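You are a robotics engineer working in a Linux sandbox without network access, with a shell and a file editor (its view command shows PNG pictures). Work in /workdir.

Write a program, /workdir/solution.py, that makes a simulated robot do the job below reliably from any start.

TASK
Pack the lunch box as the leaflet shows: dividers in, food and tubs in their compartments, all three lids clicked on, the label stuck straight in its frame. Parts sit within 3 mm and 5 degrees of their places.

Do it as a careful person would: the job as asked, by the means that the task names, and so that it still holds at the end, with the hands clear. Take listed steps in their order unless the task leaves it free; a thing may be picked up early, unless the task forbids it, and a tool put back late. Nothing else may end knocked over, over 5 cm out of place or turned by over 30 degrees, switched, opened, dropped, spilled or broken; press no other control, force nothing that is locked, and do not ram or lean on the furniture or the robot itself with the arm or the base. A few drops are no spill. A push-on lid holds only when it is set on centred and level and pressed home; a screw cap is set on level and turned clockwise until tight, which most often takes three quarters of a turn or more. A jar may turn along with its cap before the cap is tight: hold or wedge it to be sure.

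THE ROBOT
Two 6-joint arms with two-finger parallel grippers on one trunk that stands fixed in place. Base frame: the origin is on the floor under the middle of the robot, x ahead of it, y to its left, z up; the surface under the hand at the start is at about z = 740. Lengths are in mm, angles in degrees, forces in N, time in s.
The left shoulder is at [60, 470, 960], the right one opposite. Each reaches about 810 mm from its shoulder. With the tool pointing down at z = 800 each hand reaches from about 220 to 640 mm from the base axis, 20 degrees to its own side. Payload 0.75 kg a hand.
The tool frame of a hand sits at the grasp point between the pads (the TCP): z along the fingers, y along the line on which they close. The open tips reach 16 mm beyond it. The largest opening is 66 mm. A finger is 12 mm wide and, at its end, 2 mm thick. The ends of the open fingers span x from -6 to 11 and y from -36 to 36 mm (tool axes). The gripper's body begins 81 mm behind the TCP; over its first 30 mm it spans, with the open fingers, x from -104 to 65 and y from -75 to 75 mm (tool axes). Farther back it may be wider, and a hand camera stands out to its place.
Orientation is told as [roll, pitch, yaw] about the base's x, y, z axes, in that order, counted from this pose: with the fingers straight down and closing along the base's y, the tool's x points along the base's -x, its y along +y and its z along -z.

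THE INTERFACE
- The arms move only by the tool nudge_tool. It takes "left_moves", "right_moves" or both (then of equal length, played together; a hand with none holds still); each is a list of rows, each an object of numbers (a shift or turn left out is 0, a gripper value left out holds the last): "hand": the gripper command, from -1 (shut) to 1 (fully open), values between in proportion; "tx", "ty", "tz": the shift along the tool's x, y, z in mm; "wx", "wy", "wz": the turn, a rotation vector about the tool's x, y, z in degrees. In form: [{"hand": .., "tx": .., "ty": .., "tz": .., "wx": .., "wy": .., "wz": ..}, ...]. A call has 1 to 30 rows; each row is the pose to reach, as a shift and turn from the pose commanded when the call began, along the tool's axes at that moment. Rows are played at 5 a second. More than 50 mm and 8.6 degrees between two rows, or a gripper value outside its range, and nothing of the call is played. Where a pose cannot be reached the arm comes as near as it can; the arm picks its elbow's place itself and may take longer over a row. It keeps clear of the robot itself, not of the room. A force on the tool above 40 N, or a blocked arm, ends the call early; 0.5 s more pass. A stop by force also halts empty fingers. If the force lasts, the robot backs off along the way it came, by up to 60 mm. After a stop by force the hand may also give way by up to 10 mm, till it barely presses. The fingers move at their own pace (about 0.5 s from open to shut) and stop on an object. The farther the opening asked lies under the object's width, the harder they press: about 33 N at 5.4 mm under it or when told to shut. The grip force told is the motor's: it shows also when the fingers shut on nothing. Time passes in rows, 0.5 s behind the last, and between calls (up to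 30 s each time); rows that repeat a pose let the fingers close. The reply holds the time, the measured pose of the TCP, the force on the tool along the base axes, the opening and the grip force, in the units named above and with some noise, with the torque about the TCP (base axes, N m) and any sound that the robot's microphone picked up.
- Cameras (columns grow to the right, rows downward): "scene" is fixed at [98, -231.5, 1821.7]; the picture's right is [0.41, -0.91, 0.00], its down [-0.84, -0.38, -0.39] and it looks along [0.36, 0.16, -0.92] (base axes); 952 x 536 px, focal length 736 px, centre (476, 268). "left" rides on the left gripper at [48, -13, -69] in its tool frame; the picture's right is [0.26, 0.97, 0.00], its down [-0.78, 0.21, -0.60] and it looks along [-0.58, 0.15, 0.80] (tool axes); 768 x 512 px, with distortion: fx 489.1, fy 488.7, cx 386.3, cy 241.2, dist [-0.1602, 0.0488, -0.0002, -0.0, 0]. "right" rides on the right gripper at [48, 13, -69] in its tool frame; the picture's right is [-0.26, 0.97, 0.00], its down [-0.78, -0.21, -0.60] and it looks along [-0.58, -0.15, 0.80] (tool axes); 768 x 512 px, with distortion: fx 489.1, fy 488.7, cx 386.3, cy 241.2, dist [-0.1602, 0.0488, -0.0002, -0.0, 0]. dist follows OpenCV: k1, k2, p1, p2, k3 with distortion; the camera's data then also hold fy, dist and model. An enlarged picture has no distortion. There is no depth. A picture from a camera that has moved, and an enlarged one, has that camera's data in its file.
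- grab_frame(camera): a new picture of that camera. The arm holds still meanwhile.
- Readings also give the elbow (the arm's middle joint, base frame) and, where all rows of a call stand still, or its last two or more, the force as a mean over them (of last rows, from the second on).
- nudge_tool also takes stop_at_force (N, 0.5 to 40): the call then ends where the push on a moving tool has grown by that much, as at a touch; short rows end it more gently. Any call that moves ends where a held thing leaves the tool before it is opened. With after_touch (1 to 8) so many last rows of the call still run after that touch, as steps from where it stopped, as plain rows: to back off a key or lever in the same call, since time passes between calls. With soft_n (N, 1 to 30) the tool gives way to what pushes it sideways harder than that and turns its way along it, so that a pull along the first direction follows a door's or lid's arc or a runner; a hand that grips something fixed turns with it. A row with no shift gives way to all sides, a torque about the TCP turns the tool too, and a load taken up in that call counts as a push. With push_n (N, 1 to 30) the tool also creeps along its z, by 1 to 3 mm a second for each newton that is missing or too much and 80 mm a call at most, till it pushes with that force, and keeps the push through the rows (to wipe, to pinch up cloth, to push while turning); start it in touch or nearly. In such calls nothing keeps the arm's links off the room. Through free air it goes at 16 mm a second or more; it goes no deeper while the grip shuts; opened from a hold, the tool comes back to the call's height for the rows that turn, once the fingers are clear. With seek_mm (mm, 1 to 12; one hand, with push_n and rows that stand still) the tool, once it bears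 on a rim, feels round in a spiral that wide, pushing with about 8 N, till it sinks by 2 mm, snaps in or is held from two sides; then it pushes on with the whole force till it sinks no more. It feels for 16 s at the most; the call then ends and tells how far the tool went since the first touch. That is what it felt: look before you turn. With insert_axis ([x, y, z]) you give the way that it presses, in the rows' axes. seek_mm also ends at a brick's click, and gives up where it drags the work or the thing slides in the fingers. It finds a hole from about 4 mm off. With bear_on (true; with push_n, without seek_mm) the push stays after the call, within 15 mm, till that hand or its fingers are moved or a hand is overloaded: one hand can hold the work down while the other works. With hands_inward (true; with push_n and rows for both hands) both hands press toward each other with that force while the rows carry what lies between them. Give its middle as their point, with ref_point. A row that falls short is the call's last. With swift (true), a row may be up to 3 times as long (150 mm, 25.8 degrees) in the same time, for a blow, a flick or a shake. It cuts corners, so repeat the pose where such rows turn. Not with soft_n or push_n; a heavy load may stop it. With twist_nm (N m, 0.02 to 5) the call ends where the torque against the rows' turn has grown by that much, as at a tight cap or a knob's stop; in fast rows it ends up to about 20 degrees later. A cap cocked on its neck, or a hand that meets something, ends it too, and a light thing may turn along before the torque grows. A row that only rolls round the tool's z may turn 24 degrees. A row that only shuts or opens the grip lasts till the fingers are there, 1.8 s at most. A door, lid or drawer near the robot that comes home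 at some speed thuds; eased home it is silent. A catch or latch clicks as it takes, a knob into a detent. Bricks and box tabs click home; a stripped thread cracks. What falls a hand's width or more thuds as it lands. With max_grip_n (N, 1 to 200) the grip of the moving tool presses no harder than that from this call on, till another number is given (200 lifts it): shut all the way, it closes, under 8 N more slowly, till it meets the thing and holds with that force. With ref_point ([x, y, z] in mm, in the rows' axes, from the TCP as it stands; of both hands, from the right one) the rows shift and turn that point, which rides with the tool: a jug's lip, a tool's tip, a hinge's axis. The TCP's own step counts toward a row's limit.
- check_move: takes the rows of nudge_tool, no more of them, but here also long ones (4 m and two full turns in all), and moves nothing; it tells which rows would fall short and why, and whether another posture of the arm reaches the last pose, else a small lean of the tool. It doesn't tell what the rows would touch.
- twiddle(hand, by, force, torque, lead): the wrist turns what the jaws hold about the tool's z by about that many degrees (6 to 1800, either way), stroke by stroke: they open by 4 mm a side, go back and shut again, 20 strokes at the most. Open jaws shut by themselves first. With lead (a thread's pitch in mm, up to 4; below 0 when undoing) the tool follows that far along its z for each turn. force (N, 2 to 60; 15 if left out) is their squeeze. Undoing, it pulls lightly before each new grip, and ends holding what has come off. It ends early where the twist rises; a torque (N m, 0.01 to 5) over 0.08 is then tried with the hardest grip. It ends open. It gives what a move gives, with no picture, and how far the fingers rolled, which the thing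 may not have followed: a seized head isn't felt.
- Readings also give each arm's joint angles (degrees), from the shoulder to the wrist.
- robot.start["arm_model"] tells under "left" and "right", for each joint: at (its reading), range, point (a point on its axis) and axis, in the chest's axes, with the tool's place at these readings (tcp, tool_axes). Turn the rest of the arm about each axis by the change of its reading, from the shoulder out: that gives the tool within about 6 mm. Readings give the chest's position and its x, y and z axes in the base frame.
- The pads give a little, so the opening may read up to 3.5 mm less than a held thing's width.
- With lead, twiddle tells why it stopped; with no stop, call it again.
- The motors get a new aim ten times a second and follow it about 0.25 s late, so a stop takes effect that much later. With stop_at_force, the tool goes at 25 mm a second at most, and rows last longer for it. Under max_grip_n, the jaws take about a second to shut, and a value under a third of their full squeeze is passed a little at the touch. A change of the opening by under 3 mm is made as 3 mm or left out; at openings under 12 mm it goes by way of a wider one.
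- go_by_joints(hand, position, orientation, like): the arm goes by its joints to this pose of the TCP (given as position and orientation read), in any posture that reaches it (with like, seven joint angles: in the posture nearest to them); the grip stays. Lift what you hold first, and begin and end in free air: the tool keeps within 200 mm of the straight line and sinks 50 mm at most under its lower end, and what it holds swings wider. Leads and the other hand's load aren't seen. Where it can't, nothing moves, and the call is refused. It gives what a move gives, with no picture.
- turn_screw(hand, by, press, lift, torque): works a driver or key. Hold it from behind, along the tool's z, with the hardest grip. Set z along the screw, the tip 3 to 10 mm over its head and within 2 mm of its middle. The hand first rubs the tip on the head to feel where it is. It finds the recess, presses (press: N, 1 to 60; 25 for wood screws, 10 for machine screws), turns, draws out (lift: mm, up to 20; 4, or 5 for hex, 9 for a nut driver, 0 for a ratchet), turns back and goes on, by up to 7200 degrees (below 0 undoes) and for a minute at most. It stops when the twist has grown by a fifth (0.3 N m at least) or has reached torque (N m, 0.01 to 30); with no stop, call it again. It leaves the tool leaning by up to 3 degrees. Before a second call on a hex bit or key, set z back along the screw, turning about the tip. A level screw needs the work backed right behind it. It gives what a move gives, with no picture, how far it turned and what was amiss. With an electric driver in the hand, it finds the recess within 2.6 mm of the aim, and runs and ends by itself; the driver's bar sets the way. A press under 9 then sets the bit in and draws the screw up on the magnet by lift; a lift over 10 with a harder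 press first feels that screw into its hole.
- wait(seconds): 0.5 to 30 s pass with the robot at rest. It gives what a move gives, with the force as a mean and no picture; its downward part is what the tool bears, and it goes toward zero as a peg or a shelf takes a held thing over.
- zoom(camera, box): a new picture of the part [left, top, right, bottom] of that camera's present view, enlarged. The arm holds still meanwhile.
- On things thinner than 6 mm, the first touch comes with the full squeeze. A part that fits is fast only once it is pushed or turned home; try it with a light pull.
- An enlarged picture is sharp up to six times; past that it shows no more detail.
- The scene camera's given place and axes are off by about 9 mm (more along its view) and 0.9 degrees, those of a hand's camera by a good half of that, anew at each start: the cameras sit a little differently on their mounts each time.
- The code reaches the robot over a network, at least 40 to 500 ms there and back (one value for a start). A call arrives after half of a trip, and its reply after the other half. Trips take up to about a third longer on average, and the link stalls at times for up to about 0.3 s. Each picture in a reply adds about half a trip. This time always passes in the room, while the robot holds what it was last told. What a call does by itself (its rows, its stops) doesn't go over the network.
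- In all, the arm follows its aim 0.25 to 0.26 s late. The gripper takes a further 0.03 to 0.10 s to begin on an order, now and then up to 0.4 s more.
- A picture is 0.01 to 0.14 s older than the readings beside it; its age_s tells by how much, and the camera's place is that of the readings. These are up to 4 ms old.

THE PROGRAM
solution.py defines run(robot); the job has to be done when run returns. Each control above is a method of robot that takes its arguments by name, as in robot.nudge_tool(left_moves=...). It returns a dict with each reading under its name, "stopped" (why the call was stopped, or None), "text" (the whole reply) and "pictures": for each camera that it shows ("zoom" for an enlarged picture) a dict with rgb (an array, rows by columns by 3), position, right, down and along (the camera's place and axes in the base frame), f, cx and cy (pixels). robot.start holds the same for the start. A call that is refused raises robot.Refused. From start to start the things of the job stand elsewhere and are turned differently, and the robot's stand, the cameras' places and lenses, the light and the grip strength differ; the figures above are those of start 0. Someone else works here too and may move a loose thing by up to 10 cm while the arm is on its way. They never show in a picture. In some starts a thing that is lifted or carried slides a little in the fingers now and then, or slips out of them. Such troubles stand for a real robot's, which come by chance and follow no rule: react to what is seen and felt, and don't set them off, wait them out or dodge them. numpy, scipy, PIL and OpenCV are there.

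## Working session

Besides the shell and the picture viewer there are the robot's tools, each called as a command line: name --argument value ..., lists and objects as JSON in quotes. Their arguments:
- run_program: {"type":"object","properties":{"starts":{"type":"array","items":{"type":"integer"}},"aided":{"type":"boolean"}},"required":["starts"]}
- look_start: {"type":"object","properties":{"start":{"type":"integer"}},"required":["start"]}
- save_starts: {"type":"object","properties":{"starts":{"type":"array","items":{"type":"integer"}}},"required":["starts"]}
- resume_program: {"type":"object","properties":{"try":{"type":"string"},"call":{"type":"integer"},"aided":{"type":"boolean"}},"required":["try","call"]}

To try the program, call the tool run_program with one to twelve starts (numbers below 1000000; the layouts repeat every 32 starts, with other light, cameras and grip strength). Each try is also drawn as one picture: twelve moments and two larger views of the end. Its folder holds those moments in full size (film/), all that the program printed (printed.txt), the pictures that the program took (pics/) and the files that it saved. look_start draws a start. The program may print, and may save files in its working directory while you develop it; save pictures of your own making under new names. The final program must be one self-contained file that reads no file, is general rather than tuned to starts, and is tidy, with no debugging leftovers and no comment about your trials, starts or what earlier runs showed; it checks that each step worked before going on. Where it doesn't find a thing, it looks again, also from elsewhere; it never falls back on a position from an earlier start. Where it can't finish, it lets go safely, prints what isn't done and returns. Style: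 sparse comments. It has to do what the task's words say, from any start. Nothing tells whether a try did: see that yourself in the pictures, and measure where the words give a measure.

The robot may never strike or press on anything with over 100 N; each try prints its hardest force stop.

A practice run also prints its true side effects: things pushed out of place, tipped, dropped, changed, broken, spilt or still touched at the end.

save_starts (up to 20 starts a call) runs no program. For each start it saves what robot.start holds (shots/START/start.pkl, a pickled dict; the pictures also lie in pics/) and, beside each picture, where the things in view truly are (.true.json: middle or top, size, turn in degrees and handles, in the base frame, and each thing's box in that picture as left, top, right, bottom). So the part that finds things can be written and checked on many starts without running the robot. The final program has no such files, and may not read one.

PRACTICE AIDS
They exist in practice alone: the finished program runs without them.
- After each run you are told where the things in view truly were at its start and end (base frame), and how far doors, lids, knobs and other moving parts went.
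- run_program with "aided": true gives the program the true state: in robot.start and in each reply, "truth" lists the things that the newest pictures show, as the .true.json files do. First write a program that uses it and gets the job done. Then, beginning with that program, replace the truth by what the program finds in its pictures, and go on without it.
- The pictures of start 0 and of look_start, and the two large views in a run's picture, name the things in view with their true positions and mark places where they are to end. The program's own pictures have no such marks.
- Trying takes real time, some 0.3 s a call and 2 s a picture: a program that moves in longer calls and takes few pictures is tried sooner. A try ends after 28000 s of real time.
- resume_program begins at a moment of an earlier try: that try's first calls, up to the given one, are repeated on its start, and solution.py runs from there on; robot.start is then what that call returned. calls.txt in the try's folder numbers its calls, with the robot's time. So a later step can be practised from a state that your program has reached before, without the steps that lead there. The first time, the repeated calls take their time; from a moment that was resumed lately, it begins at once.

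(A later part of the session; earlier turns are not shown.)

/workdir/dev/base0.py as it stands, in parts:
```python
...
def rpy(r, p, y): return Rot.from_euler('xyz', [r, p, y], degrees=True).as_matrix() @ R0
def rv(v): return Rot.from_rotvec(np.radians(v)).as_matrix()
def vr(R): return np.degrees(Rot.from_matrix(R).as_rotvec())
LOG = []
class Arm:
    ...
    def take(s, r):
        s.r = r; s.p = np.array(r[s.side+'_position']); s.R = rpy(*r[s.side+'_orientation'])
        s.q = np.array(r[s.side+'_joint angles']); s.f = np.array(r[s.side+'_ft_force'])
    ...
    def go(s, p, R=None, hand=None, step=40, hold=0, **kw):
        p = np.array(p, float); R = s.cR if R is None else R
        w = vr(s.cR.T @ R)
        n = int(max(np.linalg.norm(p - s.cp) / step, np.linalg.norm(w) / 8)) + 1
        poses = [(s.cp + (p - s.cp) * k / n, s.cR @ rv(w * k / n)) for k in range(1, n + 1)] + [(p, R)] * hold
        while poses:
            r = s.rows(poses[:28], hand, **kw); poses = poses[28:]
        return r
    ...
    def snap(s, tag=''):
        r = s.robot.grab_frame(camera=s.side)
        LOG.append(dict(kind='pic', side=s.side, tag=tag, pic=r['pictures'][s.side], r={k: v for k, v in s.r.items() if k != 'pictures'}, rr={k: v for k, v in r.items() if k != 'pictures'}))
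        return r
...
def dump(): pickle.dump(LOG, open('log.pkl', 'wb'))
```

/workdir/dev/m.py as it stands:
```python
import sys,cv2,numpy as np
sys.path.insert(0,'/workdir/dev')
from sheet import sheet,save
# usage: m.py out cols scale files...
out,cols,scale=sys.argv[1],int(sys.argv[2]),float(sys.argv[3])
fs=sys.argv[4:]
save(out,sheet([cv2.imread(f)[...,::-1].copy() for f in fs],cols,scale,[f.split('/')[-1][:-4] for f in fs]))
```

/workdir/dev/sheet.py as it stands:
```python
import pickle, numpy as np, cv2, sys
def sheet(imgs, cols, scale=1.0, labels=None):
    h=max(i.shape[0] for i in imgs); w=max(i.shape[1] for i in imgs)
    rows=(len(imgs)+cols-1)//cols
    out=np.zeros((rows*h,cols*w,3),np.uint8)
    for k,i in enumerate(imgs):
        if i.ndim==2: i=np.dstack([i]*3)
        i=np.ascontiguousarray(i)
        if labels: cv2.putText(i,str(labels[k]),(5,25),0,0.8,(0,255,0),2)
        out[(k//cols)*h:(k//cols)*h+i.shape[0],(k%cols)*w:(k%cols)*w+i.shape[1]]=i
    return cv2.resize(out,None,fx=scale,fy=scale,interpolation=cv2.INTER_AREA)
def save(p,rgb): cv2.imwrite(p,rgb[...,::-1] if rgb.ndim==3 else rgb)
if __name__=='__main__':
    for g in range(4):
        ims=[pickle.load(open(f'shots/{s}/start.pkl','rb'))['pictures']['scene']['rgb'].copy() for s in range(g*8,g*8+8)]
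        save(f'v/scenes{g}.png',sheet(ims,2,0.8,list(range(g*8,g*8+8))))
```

```bash
cd /workdir; ls runs/004_start0; cut -c1-200 runs/004_start0/printed.txt | head -60; python3 dev/m.py v/a.png 4 0.6 runs/004_start0/pics/0[0-9][1-9]_right.png runs/004_start0/pics/0[1-9]0_right.png
```

```text
calls.txt
film
film.png
log.pkl
pics
printed.txt
solution.py
/workdir/runs/004_start0 ['stopped', 'text', 'time_s', 'left_position', 'left_orientation', 'left_ft_force', 'left_ft_torque', 'left_width', 'left_finger_force', 'left_joint angles', 'left_elbow', 'ri
[{'name': 'cream lunch box', 'centre': [429.0, -148.0, 765.0], 'size': [246.0, 177.0, 50.0], 'yaw': -93.0, 'tilt': 0, 'foot_top_z': [740.0, 790.0]}]
[ 367.9 -145.6  980.2] [-1.1  2.4 -4.8] [-0.3  0.4 -0.3] [5.3 6.6 0.4] [46.5 18.7  0.  80.   0.1 81.9 46.6]
[ 398.2 -144.8  922.2] [-0.8  3.2  7.2] [ 0.6 -0.6  0. ] [-0.5  0.4  1. ] [43.8 24.6  0.  82.1  0.1 72.5 43.8]
[ 424.8 -198.1  955.8] [-4.2 -0.1 -9.2] [-0.72  1.34 -0.11] [-0.1  0.5 -3.5] [ 36.6  21.8   0.   79.9   0.2  79.8 -23.4]
[ 429.6 -194.9  940.5] [0.6 3.1 5.5] [ 0.7 -0.5 -0.3] [0.4 0.5 2.4] [ 36.5  22.    0.   82.5   0.3  74.7 -53.2]
[ 465.  -177.1  966.3] [-4.   0.9  1.3] [ 0.21  0.35 -0.1 ] [-7.6 -5.1 -1.7] [ 35.7  29.9   0.   64.7   0.3  85.5 -99.3]
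[ 431.2 -198.9  929.6] [ 2.2 -0.9 -5.4] [-0.14  0.71 -0.  ] [ 7.7  5.1 -1.4] [36.  23.4  0.  82.5  0.3 74.8 -9.2]
[ 430.  -101.   966.1] [ 1.  -3.   1.1] [0.14 0.14 0.  ] [-7.3 -8.6 -1.7] [44.8 35.5  0.  55.2  0.3 89.3 89.8]
[430.4 -98.6 939.9] [ 1.4 -0.6  4.9] [ 0.4 -0.1  0.2] [-1.3 -2.5  1. ] [ 45.   36.    0.   59.3   0.3  84.3 134.7]
[ 467.7 -130.8  935.8] [-21.3  17.2   0.8] [ -8.82  -8.3  -27.95] [-5.5 -3.   0.7] [ 32.8  60.9   0.   17.2  21.4 118.1  70.3]
[ 417.8 -101.6  917.2] [-11.2  46.4 -17.8] [ -8.55  -7.79 -27.1 ] [9.  8.2 0.4] [42.8 42.6  0.  52.7  7.8 94.1 71. ]
[312.5 -48.4 907.3] [  3.5  99.6 -27.7] [ -7.93  -8.27 -27.55] [0.9 2.6 1.3] [ 70.3  36.4   0.   70.3 -28.8  84.4 102.6]
[ 319.3 -163.4  925.4] [-49.7  84.6  -9.6] [ -9.22  -8.97 -27.83] [ 2.5  5.  -0.7] [ 52.6   0.1   0.  120.8 -10.   34.6  84.6]
[385.5 -45.3 910.3] [ 16.5   2.7 -24.7] [  9.77 -13.29 -26.46] [-2.4 -3.3  0.3] [ 56.8  64.1   0.   14.2 -13.1 117.8  81.7]
[ 327.4 -137.7  933.9] [-41.6  10.3 -51.1] [  9.31 -12.89 -25.85] [ 3.1  5.4 -0.4] [ 55.1   8.9   0.  104.9 -10.4  53.2  86.3]
28.94957184791565 taken ['stopped', 'text', 'taken', 'truth', 'pictures']
steps
0 1 [ 327.8 -139.6  933.5] [-42.2   8.4 -51.5] [  9.4  -12.99 -25.63] [ 3.3  4.7 -0.5] [ 54.8   8.6   0.  105.4 -10.4  52.8  85.9]
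0 1 [ 328.2 -140.   933.5] [-42.8   8.  -51.5] [  9.4  -12.99 -25.63] [ 1.3  4.  -0.2] [ 54.7   8.6   0.  105.4 -10.3  52.8  85.8]
0 1 [ 329.  -141.   933.3] [-43.    7.  -51.7] [  9.43 -12.89 -25.64] [ 0.3  1.1 -1.7] [ 54.6   8.6   0.  105.5 -10.2  52.8  85.6]
0 1 [ 330.2 -141.5  933.7] [-42.8   6.5 -51.3] [  9.43 -12.89 -25.64] [ 0.3  3.  -1. ] [ 54.4   8.6   0.  105.5 -10.2  52.7  85.4]
0 1 [ 330.6 -142.1  933.7] [-43.4   5.9 -51.3] [  9.43 -12.89 -25.64] [ 0.8  2.  -1.7] [ 54.2   8.5   0.  105.5 -10.1  52.7  85.2]
0 1 [ 331.5 -142.7  933.8] [-43.5   5.3 -51.2] [  9.43 -12.89 -25.64] [ 0.   2.  -2.4] [ 54.1   8.5   0.  105.5 -10.1  52.8  85. ]
0 -1 [ 331.6 -142.7  934. ] [-42.4   5.3 -51. ] [  9.43 -12.89 -25.64] [ 1.2  2.2 -1.8] [ 54.1   8.5   0.  105.5 -10.   52.8  85. ]
0 -1 [ 331.6 -142.7  934.1] [-41.4   5.3 -50.9] [  9.43 -12.89 -25.64] [ 1.   1.6 -1.3] [ 54.1   8.5   0.  105.5 -10.   52.8  85. ]
0 -1 [ 331.7 -142.7  934.2] [-40.3   5.3 -50.8] [  9.43 -12.89 -25.64] [ 2.4  2.2 -2.4] [ 54.1   8.5   0.  105.5 -10.   52.8  85. ]
0 -1 [ 331.6 -142.7  934.2] [-39.4   5.3 -50.8] [  9.52 -12.93 -25.73] [ 2.3  1.3 -1. ] [ 54.1   8.5   0.  105.4 -10.   52.8  85.1]
0 -1 [ 331.4 -142.5  934.3] [-38.6   5.5 -50.7] [  9.52 -12.85 -25.94] [ 2.4  1.9 -1.4] [ 54.1   8.5   0.  105.5 -10.1  52.8  85.3]
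0 -1 [ 330.5 -142.2  934. ] [-38.5   5.8 -51. ] [  9.49 -12.95 -25.93] [ 4.   3.3 -0.9] [ 54.2   8.5   0.  105.5 -10.1  52.8  85.5]
1 1 [ 330.2 -142.3  934. ] [-38.8   4.7 -51. ] [  9.49 -12.95 -25.93] [ 2.5  1.  -2. ] [ 54.3   8.5   0.  105.5 -10.1  52.8  85.5]
1 1 [ 330.2 -142.2  934.1] [-38.8   3.8 -50.9] [  9.49 -12.95 -25.93] [ 2.5  0.9 -0.8] [ 54.3   8.4   0.  105.5 -10.1  52.8  85.5]
1 1 [ 329.7 -141.8  934.4] [-39.3   3.2 -50.6] [  9.4  -12.92 -25.94] [-0.6 -1.9 -2.8] [ 54.4   8.4   0.  105.4 -10.1  52.9  85.6]
1 1 [ 330.  -141.3  935.4] [-39.    2.7 -49.6] [  9.49 -12.95 -25.93] [-1.7 -3.5 -1.9] [ 54.4   8.4   0.  105.3 -10.1  53.   85.6]
1 1 [ 330.6 -140.6  936.9] [-38.4   2.4 -48.1] [  9.59 -12.97 -25.92] [-2.6 -4.7 -1.1] [ 54.4   8.4   0.  105.  -10.1  53.2  85.6]
1 1 [ 331.3 -139.6  938. ] [-37.7   2.4 -47. ] [  9.78 -13.02 -25.99] [-2.9 -4.4 -0.4] [ 54.4   8.4   0.  104.7 -10.1  53.3  85.6]
1 -1 [ 331.5 -139.1  938.5] [-37.5   3.9 -46.5] [  9.85 -13.14 -25.97] [-0.5 -2.2  1.3] [ 54.4   8.4   0.  104.6 -10.1  53.3  85.6]
1 -1 [ 331.6 -139.1  938.6] [-37.4   4.9 -46.4] [  9.85 -13.14 -25.97] [-1.4 -0.7  0.4] [ 54.4   8.4   0.  104.6 -10.2  53.3  85.6]
1 -1 [ 331.6 -139.   938.3] [-37.4   6.  -46.7] [  9.86 -13.13 -25.87] [2.4 2.9 1.2] [ 54.4   8.5   0.  104.7 -10.2  53.2  85.6]
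1 -1 [ 331.4 -139.1  938.1] [-37.6   6.9 -46.9] [  9.86 -13.13 -25.87] [2.5 2.  1.9] [ 54.4   8.4   0.  104.8 -10.2  53.1  85.6]
1 -1 [ 330.4 -140.4  936.1] [-38.6   6.6 -48.9] [  9.69 -12.99 -25.91] [3.1 4.3 0.5] [ 54.5   8.4   0.  105.1 -10.2  52.9  85.6]
1 -1 [ 330.1 -140.3  935.6] [-38.9   7.7 -49.4] [  9.8 -13.  -25.8] [3.5 3.7 0.6] [ 54.5   8.4   0.  105.3 -10.2  52.8  85.6]
2 1 [ 329.9 -140.6  935.5] [-39.1   7.4 -50.5] [  9.7  -12.98 -25.81] [ 3.3  4.1 -1.2] [ 54.5   8.4   0.  105.3 -10.2  52.9  85.6]
2 1 [ 329.5 -141.   935.2] [-39.5   7.  -51.8] [  9.51 -12.94 -25.83] [ 3.   3.4 -1.6] [ 54.5   8.4   0.  105.3 -10.2  53.   85.6]
2 1 [ 329.2 -141.4  935.7] [-39.8   6.6 -52.3] [  9.51 -12.94 -25.83] [ 3.1  3.7 -0.3] [ 54.5   8.3   0.  105.3 -10.2  53.1  85.6]
2 1 [ 329.2 -141.6  936. ] [-39.8   6.4 -53. ] [  9.41 -12.91 -25.84] [ 3.4  3.5 -1.1] [ 54.5   8.3   0.  105.3 -10.2  53.2  85.6]
2 1 [ 328.8 -142.2  937.2] [-40.2   5.8 -52.8] [  9.41 -12.91 -25.84] [ 3.9  3.5 -1.2] [ 54.5   8.1   0.  105.3 -10.2  53.4  85.6]
2 1 [ 328.6 -142.6  937.2] [-40.4   5.4 -53.8] [  9.21 -12.87 -25.86] [ 2.7  3.2 -1.7] [ 54.5   8.1   0.  105.3 -10.2  53.6  85.6]
2 -1 [ 328.6 -142.5  937.4] [-40.4   5.5 -52.6] [  9.31 -12.89 -25.85] [ 3.   3.2 -2. ] [ 54.5   8.1   0.  105.3 -10.2  53.6  85.6]
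2 -1 [ 328.5 -142.4  937.6] [-40.5   5.6 -51.4] [  9.31 -12.89 -25.85] [ 3.2  4.1 -0.5] [ 54.5   8.    0.  105.3 -10.2  53.6  85.6]
2 -1 [ 328.7 -141.6  937.6] [-40.3   6.4 -50.4] [  9.6  -12.96 -25.82] [ 4.   4.  -0.4] [ 54.5   8.    0.  105.4 -10.2  53.3  85.6]
2 -1 [ 328.9 -141.3  937.7] [-40.1   6.7 -49.3] [  9.7  -12.98 -25.81] [3.2 3.3 0.6] [ 54.5   8.    0.  105.4 -10.2  53.1  85.6]
2 -1 [ 328.9 -141.2  937.7] [-40.1   6.8 -48.3] [  9.8 -13.  -25.8] [ 2.9  3.2 -0.6] [ 54.5   8.    0.  105.4 -10.2  53.1  85.6]
2 -1 [ 329.  -141.1  937.8] [-40.    6.9 -47.2] [  9.8 -13.  -25.8] [ 2.4  2.4 -0.5] [ 54.5   8.    0.  105.4 -10.2  53.   85.6]
right hand would fall short: row 1 (row 1: the arm is stretched; short by 131.0 mm and 0.0 degrees; no clear posture reaches the last pose from here)
{'stopped': None, 'text': 'every row is in reach', 'every row is in reach': '', 'truth': [{'name': 'cream lunch box', 'centre': [429.0, -148.0, 765.0], 'size': [246.0, 177.0, 50.0], 'yaw': -93.0, 'til
```

View /workdir/v/a.png

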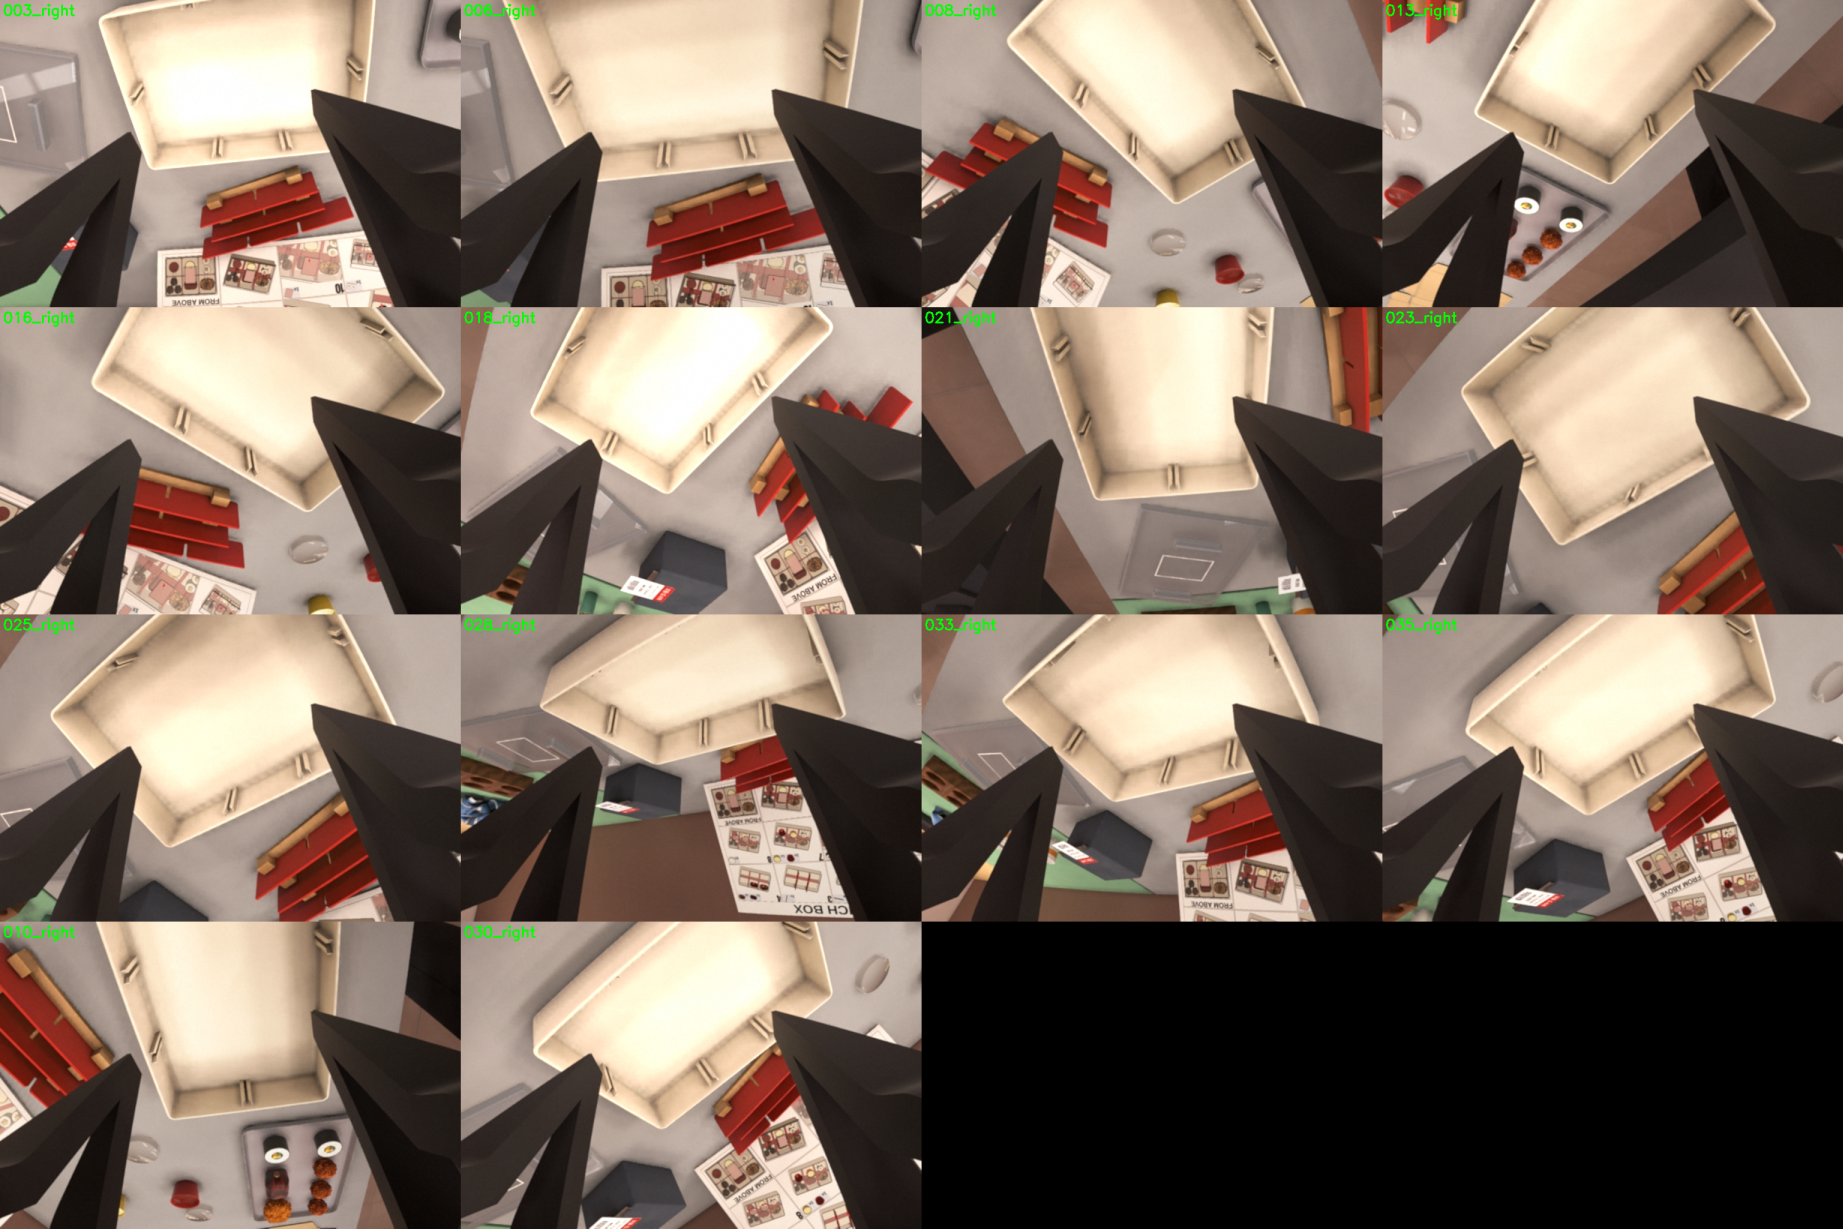

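```bash
cd /workdir && cat > dev/kin0.py <<'EOF'
import sys; sys.path.insert(0,'/workdir/dev')
from base0 import *
st=pickle.load(open('/workdir/shots/0/start.pkl','rb'))
def mk(st,side):
    m=st['arm_model'][side]; C=np.array(st['chest axes']).T; c=np.array(st['chest position'])
    def fk(q):
        R=np.eye(3); t=np.zeros(3)
        for a,p,q0,qq in zip(m['axis'],m['point'],m['at'],q):
            a=np.array(a); n=np.linalg.norm(a)
            if n<.5: continue
            Rj=rv(a/n*(qq-q0)); p=np.array(p)
            t=t+R@(p-Rj@p); R=R@Rj
        return C@(R@np.array(m['tcp'])+t)+c, C@R@np.array(m['tool_axes']).T
    return fk
if __name__=='__main__':
    from scipy.optimize import least_squares
    fk=mk(st,'right')
    L=pickle.load(open('/workdir/runs/004_start0/log.pkl','rb'))
    for e in L[:30]:
        if e['kind']=='move' and e['side']=='right':
            r=e['r']; q=np.array(r['right_joint angles']); p,R=fk(q)
            def res(x):
                pp,RR=fk(x); return np.r_[pp-e['cp'],3*vr(RR@e['cR'].T),x[2]]
            qc=least_squares(res,q).x
            print(p-r['right_position'],vr(R@rpy(*r['right_orientation']).T),'dq',q-qc,r['stopped'])
    print([e['r']['text'] for e in L if e['kind']=='move'][9][:900])
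    for s in range(0,32,4):
        s=pickle.load(open(f'/workdir/shots/{s}/start.pkl','rb')); print(s['chest position'],s['chest axes'],s['left_position'],s['right_position'],s['right_orientation'],s['pictures']['right']['f'],s['pictures']['right']['dist'],s['arm_model']['right']['point'][1])
EOF
python3 dev/kin0.py; python3 - <<'EOF'
import sys; sys.path.insert(0,'/workdir/dev')
from sheet import *
ims=[pickle.load(open(f'/workdir/shots/{s}/start.pkl','rb'))['pictures']['right']['rgb'].copy() for s in range(1,31)]
save('/workdir/v/a.png',sheet(ims,6,0.4,list(range(1,31))))
EOF
```

```text
[-0.07  0.36 -0.08] [-0.06  0.03  0.16] dq [ 0.32  0.77  0.   -0.21  0.06  0.01  0.45] None
[0.55 0.03 0.01] [ 0.03  0.04 -0.05] dq [ 0.28 -0.59 -0.   -0.48  0.07  0.23  0.31] None
[0.6  0.37 0.28] [ 0.03 -0.05  0.05] dq [ 0.2   0.81 -0.    0.49  0.22  0.15  0.22] None
[0.55 0.13 0.67] [ 0.06  0.03 -0.1 ] dq [ 0.1  -0.33  0.   -0.7   0.34  0.19  0.41] None
[ 0.59 -0.07  0.46] [ 0.01 -0.07  0.05] dq [ 0.17 -0.48 -0.    0.48  0.34  0.11  0.19] None
[0.61 0.32 0.32] [ 0.   -0.01  0.1 ] dq [-0.39  1.07  0.   -0.69  0.31  0.27 -0.57] None
[0.47 0.27 0.33] [ 0.04  0.03 -0.03] dq [-0.42 -0.26  0.    0.17  0.25  0.08 -0.4 ] None
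[0.13 0.52 0.53] [0.05 0.02 0.05] dq [-0.23 -0.21  0.   -0.68  0.27  0.51 -0.5 ] None
[0.31 0.27 0.14] [ 0.01  0.05 -0.  ] dq [ 2.71 -4.29 -0.    5.99 -1.6  -7.51 28.95] None
[0.69 0.34 0.54] [ 0.06 -0.08  0.  ] dq [ 6.45  1.03 -0.   -0.02 -4.19 -7.73 33.87] None
[0.41 0.08 0.39] [ 0.01 -0.02  0.02] dq [  9.59  29.07  -0.   -37.49  -7.92  27.77  31.6 ] None
[0.39 0.38 0.33] [ 0.09 -0.01  0.07] dq [ 31.05  -2.26  -0.     3.29 -45.19 -19.24  82.72] None
[ 0.36 -0.11  0.81] [-0.02  0.01  0.01] dq [-2.77 -0.41 -0.    2.98  5.9  -8.34 30.96] None
[0.2  0.57 0.17] [ 0.01 -0.05  0.08] dq [  8.92  -9.03  -0.    24.69 -10.44 -28.69  40.15] None
[0.7  0.13 0.3 ] [ 0.05 -0.04  0.01] dq [  8.72  -9.47   0.    25.39 -10.43 -29.16  39.84] None
time_s: 25.6
left_position: [250.0, 448.8, 1050.0]
left_orientation: [-0.8, 0.0, 0.0]
left_ft_force: [2.0, -0.7, 0.0]
left_ft_torque: [0.02, -0.04, 0.04]
left_width: 65.9
left_finger_force: 0.0
left_joint angles: [5.5, -32.1, 0.0, 121.3, 0.8, 90.8, 5.5]
left_elbow: [-48.0, 479.9, 1246.1]
right_position: [467.7, -130.8, 935.8]
right_orientation: [-7.1, 24.7, -31.6]
right_ft_force: [-5.5, -3.0, 0.7]
right_ft_torque: [-0.06, -0.05, -0.09]
right_width: 65.9
right_finger_force: 0.0
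right_joint angles: [32.8, 60.9, 0.0, 17.2, 21.4, 118.1, 70.3]
right_elbow: [305.1, -312.2, 1054.1]
right hand out of reach, approached as far as the arm can: row 9 (row 9: the arm is stretched; short by 5.0 mm and 6.0 degrees)
right joints allow a turn about the tool's z of: [100.0, -240.0]
chest position: [0.2, 0.1, 960.1]
chest axes: [[1.0, 0.0, 0.0], [0.0, 1.0, 0.0], [0.0, 0.0, 1.0]]
[0.2, 0.1, 960.1] [[1.0, 0.0004, 0.0], [-0.0004, 1.0, 0.0], [0.0, 0.0, 1.0]] [357.5, 217.9, 1063.4] [340.1, -92.5, 1014.1] [-1.0, 0.8, 0.4] 489.1 [-0.16  0.05 -0.   -0.    0.  ] [60.0, -470.0, 0.0]
[0.0, -0.1, 959.9] [[1.0, 0.0, 0.0], [0.0, 1.0, 0.0], [0.0, 0.0, 1.0]] [374.9, 184.0, 991.6] [326.2, -134.0, 998.4] [-1.0, 0.8, 0.3] 489.1 [-0.16  0.05 -0.   -0.    0.  ] [60.0, -470.0, 0.0]
[0.0, -0.0, 960.0] [[1.0, 0.0, 0.0], [0.0, 1.0, 0.0], [0.0, 0.0, 1.0]] [327.3, 133.5, 1030.5] [270.9, -100.6, 1066.3] [-1.1, 0.7, 0.3] 489.1 [-0.16  0.05 -0.   -0.    0.  ] [60.0, -470.0, 0.0]
[0.1, -0.1, 960.0] [[1.0, 0.0, 0.0], [0.0, 1.0, 0.0], [0.0, 0.0, 1.0]] [335.7, 111.3, 1048.4] [374.8, -251.3, 1017.1] [-0.7, 1.0, 0.2] 489.1 [-0.16  0.05 -0.   -0.    0.  ] [60.0, -470.0, 0.0]
[0.0, 0.1, 960.0] [[1.0, 0.0, 0.0], [0.0, 1.0, 0.0], [0.0, 0.0, 1.0]] [360.1, 212.2, 1054.8] [343.3, -77.6, 1030.3] [-1.1, 0.8, 0.4] 489.1 [-0.16  0.05 -0.   -0.    0.  ] [60.0, -470.0, 0.0]
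[0.1, -0.1, 960.0] [[1.0, 0.0, 0.0], [0.0, 1.0, 0.0], [0.0, 0.0, 1.0]] [327.4, 132.6, 987.1] [269.7, -104.6, 1059.9] [-1.0, 0.7, 0.2] 489.1 [-0.16  0.05 -0.   -0.    0.  ] [60.0, -470.0, 0.0]
[-0.0, -0.1, 960.0] [[1.0, 0.0, 0.0], [0.0, 1.0, 0.0], [0.0, 0.0, 1.0]] [353.8, 221.6, 994.0] [329.1, -127.7, 993.4] [-1.0, 0.7, 0.3] 489.1 [-0.16  0.05 -0.   -0.    0.  ] [60.0, -470.0, 0.0]
[0.0, 0.0, 959.8] [[1.0, 0.0, 0.0], [0.0, 1.0, 0.0], [0.0, 0.0, 1.0]] [328.5, 131.3, 991.4] [322.6, -141.4, 1000.4] [-0.9, 0.9, 0.2] 489.1 [-0.16  0.05 -0.   -0.    0.  ] [60.0, -470.0, 0.0]
```

View /workdir/v/a.png

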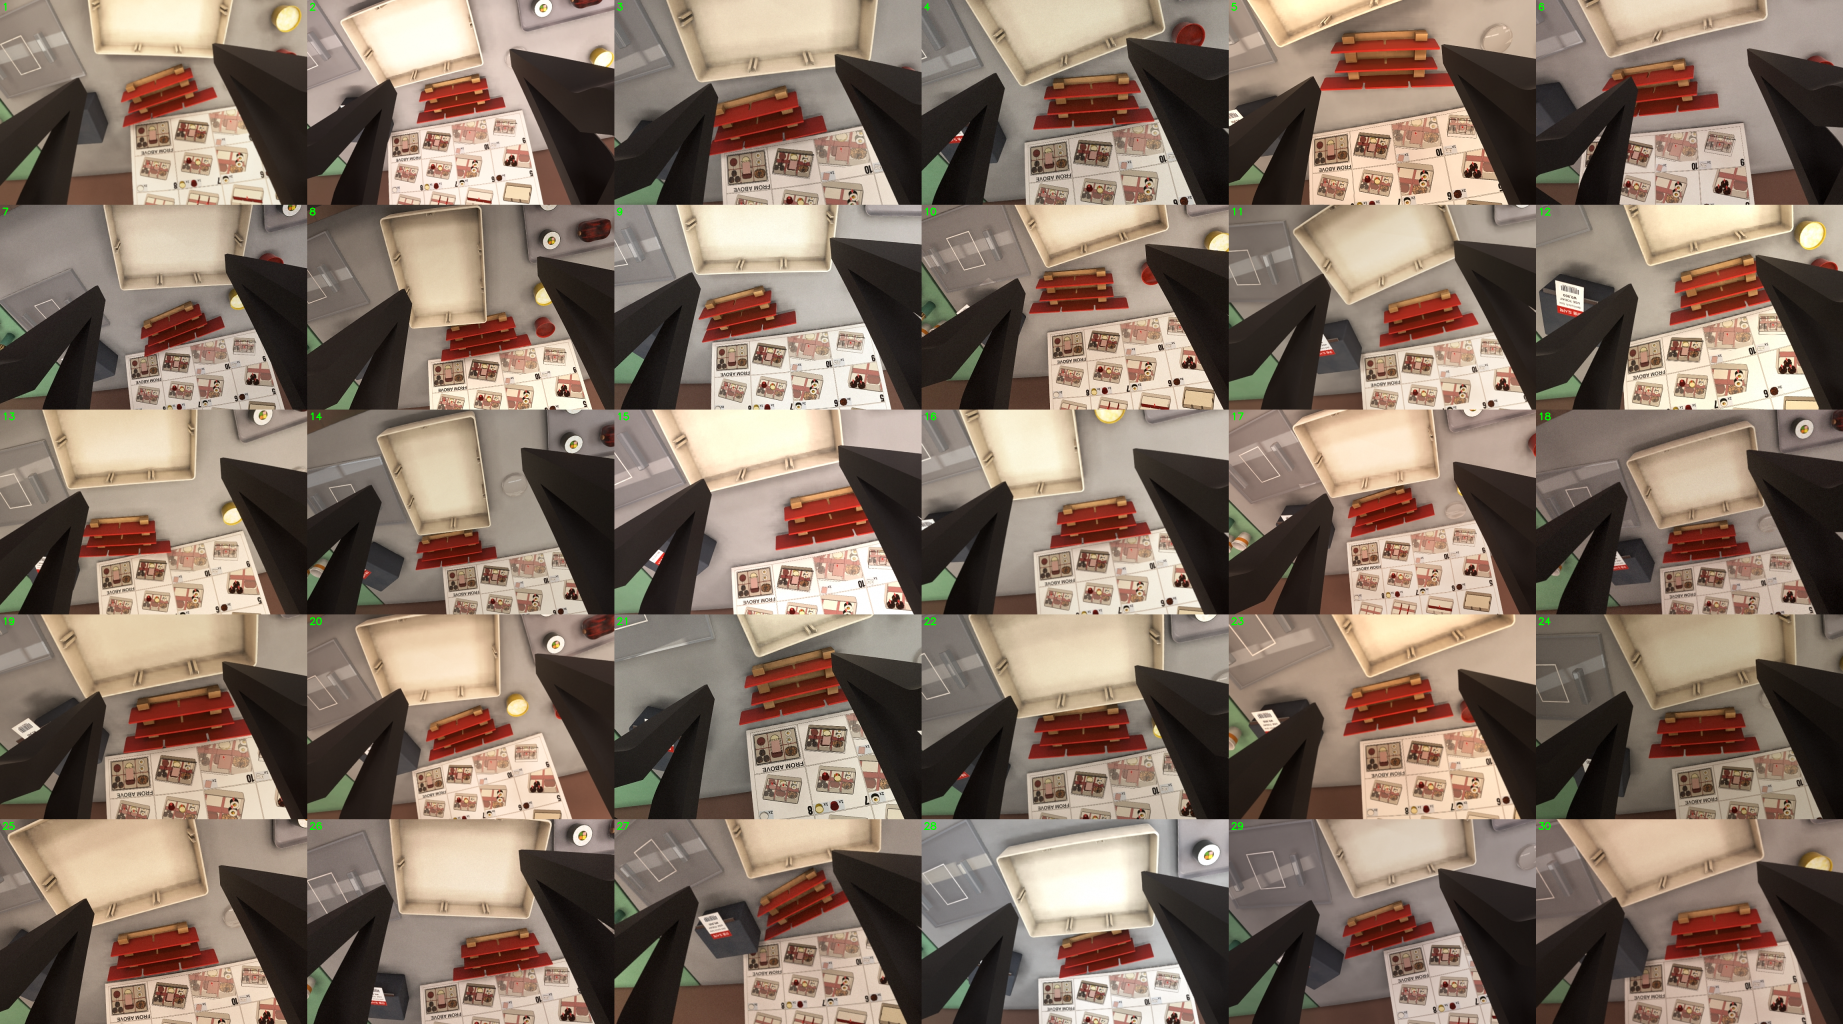

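```bash
cd /workdir && cat > dev/vis0.py <<'EOF'
import sys; sys.path.insert(0,'/workdir/dev')
from base0 import *
import cv2
from scipy.ndimage import map_coordinates, gaussian_filter1d
from scipy.optimize import least_squares
from sheet import sheet, save
class Cam:
    def __init__(s, pic):
        s.rgb = pic['rgb']; s.C = np.array(pic['position'], float)
        u, _, vt = np.linalg.svd(np.array([pic['right'], pic['down'], pic['along']], float)); s.R = (u @ vt).T
        s.f = np.array([pic['f'], pic.get('fy', pic['f'])]); s.c = np.array([pic['cx'], pic['cy']]); s.k = pic.get('dist', np.zeros(5))
    def proj(s, P, x=None):
        C, R = s.C, s.R
        if x is not None: C, R = C + x[:3], rv(x[3:6]) @ R
        X = (P - C) @ R; z = np.maximum(X[:, 2:], 1e-3); xy = X[:, :2] / z
        r2 = np.minimum((xy ** 2).sum(1, keepdims=True), 2)
        return xy * (1 + s.k[0] * r2 + s.k[1] * r2 ** 2) * s.f + s.c
    def ray(s, uv):
        d = (np.atleast_2d(uv) - s.c) / s.f; xy = d.copy()
        for _ in range(12):
            r2 = (xy ** 2).sum(1, keepdims=True); xy = d / (1 + s.k[0] * r2 + s.k[1] * r2 ** 2)
        v = np.c_[xy, np.ones(len(xy))] @ s.R.T
        return v / np.linalg.norm(v, axis=1, keepdims=True)
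    def plane(s, uv, z):
        v = s.ray(uv); return s.C + v * ((z - s.C[2]) / v[:, 2:])
    def apply(s, x): s.C, s.R = s.C + x[:3], rv(x[3:6]) @ s.R
def rect(a, b, z, r=12, step=5):
    P, N = [], []
    for sg in (1, -1):
        for x in np.arange(-a + r, a - r + .1, step): P.append((x, sg * b, z)); N.append((0, sg, 0))
        for y in np.arange(-b + r, b - r + .1, step): P.append((sg * a, y, z)); N.append((sg, 0, 0))
    return np.array(P, float), np.array(N, float)
def edges(cam, F, bad, P, N, T, w):
    uv = cam.proj(P); t = cam.proj(P + T * .5) - uv; t /= np.linalg.norm(t, axis=1, keepdims=True) + 1e-9
    n = np.c_[t[:, 1], -t[:, 0]]; n *= np.sign(((cam.proj(P + N * .5) - uv) * n).sum(1))[:, None]
    s = np.arange(-w - 3, w + 3.01, .5); Q = uv[:, None] + s[None, :, None] * n[:, None]
    pr = map_coordinates(F, [Q[..., 1], Q[..., 0]], order=1, cval=np.nan)
    b = map_coordinates(bad.astype(np.float32), [Q[..., 1], Q[..., 0]], order=0, cval=1) > 0
    g = -gaussian_filter1d(np.nan_to_num(pr), 1.5, axis=1, order=1) * 2
    from scipy.ndimage import maximum_filter1d
    g[maximum_filter1d(b | np.isnan(pr), 11, axis=1)] = 0; g[:, :6] = 0; g[:, -6:] = 0
    i = np.clip(g.argmax(1), 1, len(s) - 2); k = np.arange(len(i)); a, m, c = g[k, i - 1], g[k, i], g[k, i + 1]
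    ok = (m > 6) & (a > 0) & (c > 0); d = s[i] + .25 * (a - c) / np.minimum(a - 2 * m + c, -1e-6)
    return ok, uv + d[:, None] * n, n
def fitbox(cam, T, dims=(123, 88.5), ws=(50, 30, 15, 6, 3, 3)):
    P, N = rect(*dims, 790); Rb = rv([0, 0, T[2]]); P = P @ Rb.T + [T[0], T[1], 0]; N = N @ Rb.T
    F = cam.rgb.astype(np.float32).mean(2); bad = cv2.dilate((cv2.blur(cam.rgb.max(2), (3, 3)) < 70).astype(np.uint8), np.ones((3, 3)))
    for w in ws:
        ok, q, n = edges(cam, F, bad, P, N, np.cross(N, [0, 0, 1]), w)
        ok &= ((cam.C - P) * N).sum(1) < (0 if w > 5 else 1e9)
        res = lambda x: np.r_[((cam.proj(P[ok], x) - q[ok]) * n[ok]).sum(1), x * np.array([.1, .1, .1, .2, .2, .2]) * (w / 10 if w > 5 else .03)]
        o = least_squares(res, np.zeros(6), loss='cauchy', f_scale=max(w / 6, .4)); cam.apply(o.x)
    return P, ok, q, n, o.fun[:-6]
def draw(cam, P, col=(0, 255, 0), im=None):
    im = cam.rgb.copy() if im is None else im
    for u in cam.proj(P):
        if np.abs(u).max() < 5000: cv2.circle(im, tuple(np.round(u * 16).astype(int).tolist()), 16, col, -1, cv2.LINE_AA, 4)
    return im
if __name__ == '__main__':
    L = pickle.load(open('/workdir/runs/004_start0/log.pkl', 'rb')); ims = []
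    for e in L:
        if e['kind'] != 'pic': continue
        cam = Cam(e['pic']); C0, Rr = cam.C.copy(), cam.R.copy()
        P, ok, q, n, r = fitbox(cam, (429, -148, -93))
        Rt = rpy(*e['r']['right_orientation']); p = np.array(e['r']['right_position'])
        dR = cam.R @ Rr.T
        print(ok.sum(), '%.2f' % np.median(abs(r)), 'dC', cam.C - C0, 'dR', vr(dR), 'dTCP', cam.C + dR @ (p - C0) - p, 'mount', Rt.T @ (C0 - p), e['r']['right_joint angles'])
        ims.append(draw(cam, P))
    save('v/a.png', sheet(ims, 5, .45))
    for s in range(6):
        st = pickle.load(open(f'/workdir/shots/{s}/start.pkl', 'rb')); cam = Cam(st['pictures']['right']); Rt = rpy(*st['right_orientation'])
        print(Rt.T @ (cam.C - st['right_position']), (Rt.T @ cam.R).T.ravel()*100, cam.f, cam.c)
EOF
python3 dev/vis0.py
```

```text
102 0.05 dC [-6.45 -3.59  7.07] dR [0.39 2.14 4.43] dTCP [-8.27  0.49  5.26] mount [ 48.05  11.79 -69.13] [46.5, 18.7, 0.0, 80.0, 0.1, 81.9, 46.6]
79 0.03 dC [-6.72 -3.14  6.96] dR [0.28 1.97 4.26] dTCP [-8.33  0.72  5.28] mount [ 47.49  12.82 -68.37] [43.8, 24.6, 0.0, 82.1, 0.1, 72.5, 43.8]
95 0.05 dC [ -2.59 -12.28   6.54] dR [0.73 2.59 4.36] dTCP [-8.51 -9.09  5.63] mount [ 47.72  12.37 -69.17] [36.6, 21.8, 0.0, 79.9, 0.2, 79.8, -23.4]
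91 0.04 dC [  1.68 -14.06   5.24] dR [0.28 2.52 4.31] dTCP [ -5.   -12.99   5.04] mount [ 47.63  12.35 -68.8 ] [36.5, 22.0, 0.0, 82.5, 0.3, 74.7, -53.2]
99 0.06 dC [  9.29 -12.14   3.41] dR [0.1  2.56 4.52] dTCP [  2.95 -14.3    4.77] mount [ 48.05  12.34 -69.02] [35.7, 29.9, 0.0, 64.7, 0.3, 85.5, -99.3]
88 0.04 dC [ -4.74 -10.42   6.86] dR [0.78 2.43 4.29] dTCP [-9.71 -6.55  5.57] mount [ 47.53  12.36 -68.82] [36.0, 23.4, 0.0, 82.5, 0.3, 74.8, -9.2]
96 0.05 dC [-3.8   2.47  6.25] dR [0.27 1.67 4.67] dTCP [-2.43  4.84  5.32] mount [ 47.62  13.01 -68.73] [44.8, 35.5, 0.0, 55.2, 0.3, 89.3, 89.8]
86 0.05 dC [4.02 5.2  4.71] dR [-0.13  1.67  4.51] dTCP [5.77 4.09 5.17] mount [ 47.44  13.18 -68.65] [45.0, 36.0, 0.0, 59.3, 0.3, 84.3, 134.7]
89 0.05 dC [-4.73 -2.22  6.89] dR [1.93 1.95 4.93] dTCP [-5.32  0.61  6.01] mount [ 46.74  12.55 -66.97] [32.8, 60.9, 0.0, 17.2, 21.4, 118.1, 70.3]
97 0.05 dC [-1.35  3.48 17.15] dR [2.43 0.56 4.61] dTCP [ 0.47  8.38 15.59] mount [ 47.32  12.35 -68.18] [42.8, 42.6, 0.0, 52.7, 7.8, 94.1, 71.0]
119 0.07 dC [-4.35 -0.22 -1.02] dR [-2.54  2.68  2.95] dTCP [-3.42  1.35 -1.65] mount [ 47.69  12.15 -66.77] [70.3, 36.4, 0.0, 70.3, -28.8, 84.4, 102.6]
102 0.05 dC [-4.83  0.32  2.48] dR [-1.83  0.3   3.26] dTCP [-4.45  1.95  2.55] mount [ 48.01  11.77 -69.16] [52.6, 0.1, 0.0, 120.8, -10.0, 34.6, 84.6]
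108 0.08 dC [-3.45  0.68  3.14] dR [-0.39  3.63  4.05] dTCP [-2.91  2.91  1.19] mount [ 47.98  12.82 -68.86] [56.8, 64.1, 0.0, 14.2, -13.1, 117.8, 81.7]
104 0.05 dC [-4.91  0.45  3.04] dR [-1.46  1.09  3.66] dTCP [-4.57  2.44  2.59] mount [ 48.21  11.18 -68.62] [55.1, 8.9, 0.0, 104.9, -10.4, 53.2, 86.3]
[ 47.87  12.93 -68.97] [-25.78  96.62   0.2  -77.52 -20.56 -59.73 -57.67 -15.55  80.2 ] [489.1 488.7] [386.3 241.2]
[ 47.59  12.98 -68.84] [-25.42  96.72   0.08 -77.68 -20.36 -59.6  -57.62 -15.21  80.3 ] [489.1 488.7] [386.3 241.2]
[ 47.65  12.65 -68.84] [-25.69  96.64  -0.13 -77.41 -20.66 -59.84 -57.86 -15.27  80.12] [489.1 488.7] [386.3 241.2]
[ 47.53  12.67 -68.69] [-25.71  96.64  -0.08 -77.38 -20.64 -59.88 -57.89 -15.33  80.09] [489.1 488.7] [386.3 241.2]
[ 47.79  12.25 -68.66] [-25.53  96.69   0.1  -77.56 -20.42 -59.73 -57.73 -15.33  80.2 ] [489.1 488.7] [386.3 241.2]
[ 47.92  12.28 -68.93] [-25.55  96.68  -0.04 -77.61 -20.54 -59.63 -57.66 -15.2   80.28] [489.1 488.7] [386.3 241.2]
```

View /workdir/v/a.png

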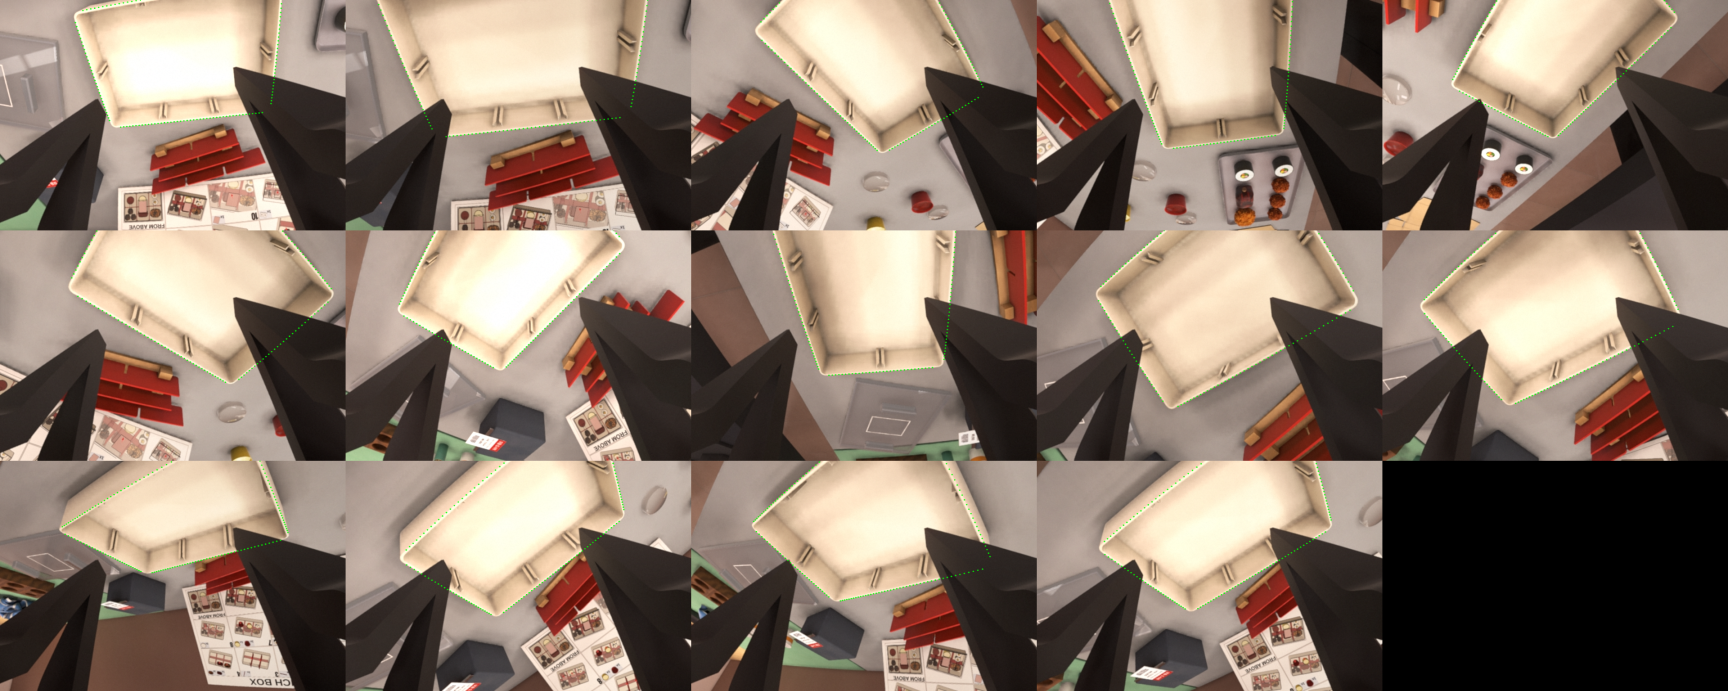

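```bash
cd /workdir && cat >> dev/base0.py <<'EOF'
class Kin:
    def __init__(s, start, side):
        m = start['arm_model'][side]; J = [0, 1, 3, 4, 5, 6]
        s.ax = np.array(m['axis'])[J]; s.ax /= np.linalg.norm(s.ax, axis=1, keepdims=True)
        c = np.array(start['chest position'])
        s.pt = np.array(m['point'])[J] + c; s.q0 = np.array(m['at'])[J]; s.lim = np.array(m['range'])[J]
        s.tcp = np.array(m['tcp']) + c; u, _, vt = np.linalg.svd(np.array(m['tool_axes']).T); s.Rt = u @ vt
    def chain(s, q):
        R, t, A, P = np.eye(3), np.zeros(3), [], []
        for a, p, Rj in zip(s.ax, s.pt, rv(s.ax * (q - s.q0)[:, None])):
            A.append(R @ a); P.append(R @ p + t); t = t + R @ (p - Rj @ p); R = R @ Rj
        return R @ s.tcp + t, R @ s.Rt, np.array(A), np.array(P)
    def fk(s, q): return s.chain(q)[:2]
    def jac(s, q):
        p, R, A, P = s.chain(q); return np.vstack([np.cross(A, p - P).T * np.pi / 180, A.T])
    def ik(s, p, R, q):
        q = np.array(q, float)
        for _ in range(40):
            pp, RR = s.fk(q); e = np.r_[p - pp, vr(R @ RR.T)]
            if abs(e).max() < 1e-3: return q
            d = np.linalg.lstsq(s.jac(q), e, rcond=1e-6)[0]; q += d * min(1, 20 / abs(d).max())
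        return None
J6 = [0, 1, 3, 4, 5, 6]
EOF
cat dev/base0.py > solution.py; cat >> solution.py <<'EOF'
def run(robot):
    A = Arm(robot, 'right'); L = Arm(robot, 'left'); K = Kin(robot.start, 'right')
    T = {t['name']: t for t in robot.start['truth']}
    b = np.array(T['cream lunch box']['centre']); LOG.append(dict(kind='start', r=robot.start))
    def wait(t=.5):
        r = robot.wait(seconds=t); A.take(r); LOG.append(dict(kind='wait', side='right', cp=A.cp, cR=A.cR, r=r)); return r
    def show(tag):
        qc = K.ik(A.cp, A.cR, A.q[J6]); q = K.ik(A.p, A.R, A.q[J6])
        print(tag, '%.1f' % A.r['time_s'], q - qc, A.p - A.cp, A.f)
    for k in range(3): wait(1); show('init')
    L.go([250, 450, 1050], rpy(0,0,0))
    for d in ((-40,0,130), (-40,0,200), (-100,50,200)):
        A.go(b + d, rpy(0,0,0)); show('moved')
        for t in (.5,.5,1,1,2,4,8): wait(t); show('wait')
    rng = np.random.default_rng(1); n = 0
    while n < 26:
        R = rpy(rng.uniform(-25,25), rng.uniform(-25,25), rng.uniform(-100,140))
        look = R @ np.array([-.58,-.15,.8]) + .2 * R @ np.array([.78,.21,.6]); look /= np.linalg.norm(look)
        C = b + [0,0,25] + rng.uniform(-20,20,3) - look * rng.uniform(200, 330); p = C - R @ np.array([48,13,-69])
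        if p[2] < 880: continue
        w = vr(A.cR.T @ R); q = K.ik(A.cp, A.cR, A.q[J6]); ok = True
        for k in np.linspace(0,1,12):
            q = K.ik(A.cp + (p - A.cp) * k, A.cR @ rv(w * k), q)
            if q is None or q[2] < 25 or q[4] > 118 or q[4] < 25 or abs(q[5]) > 165: ok = False; break
        if not ok: continue
        A.go(p, R); wait(1.5); A.snap(); wait(.5); n += 1
    A.go(b + [-40, 0, 200], rpy(0,0,0))
    for h in (1, .5, 0, -.5, -.8, -1):
        A.go(A.cp, hand=h, hold=4); print(h, A.r['right_width']); A.snap('fingers')
    dump()
    print('.' * 2500)
EOF
sed -i 's/    print(.\.. \* 2500)//' solution.py
```

```text
(no output)
```

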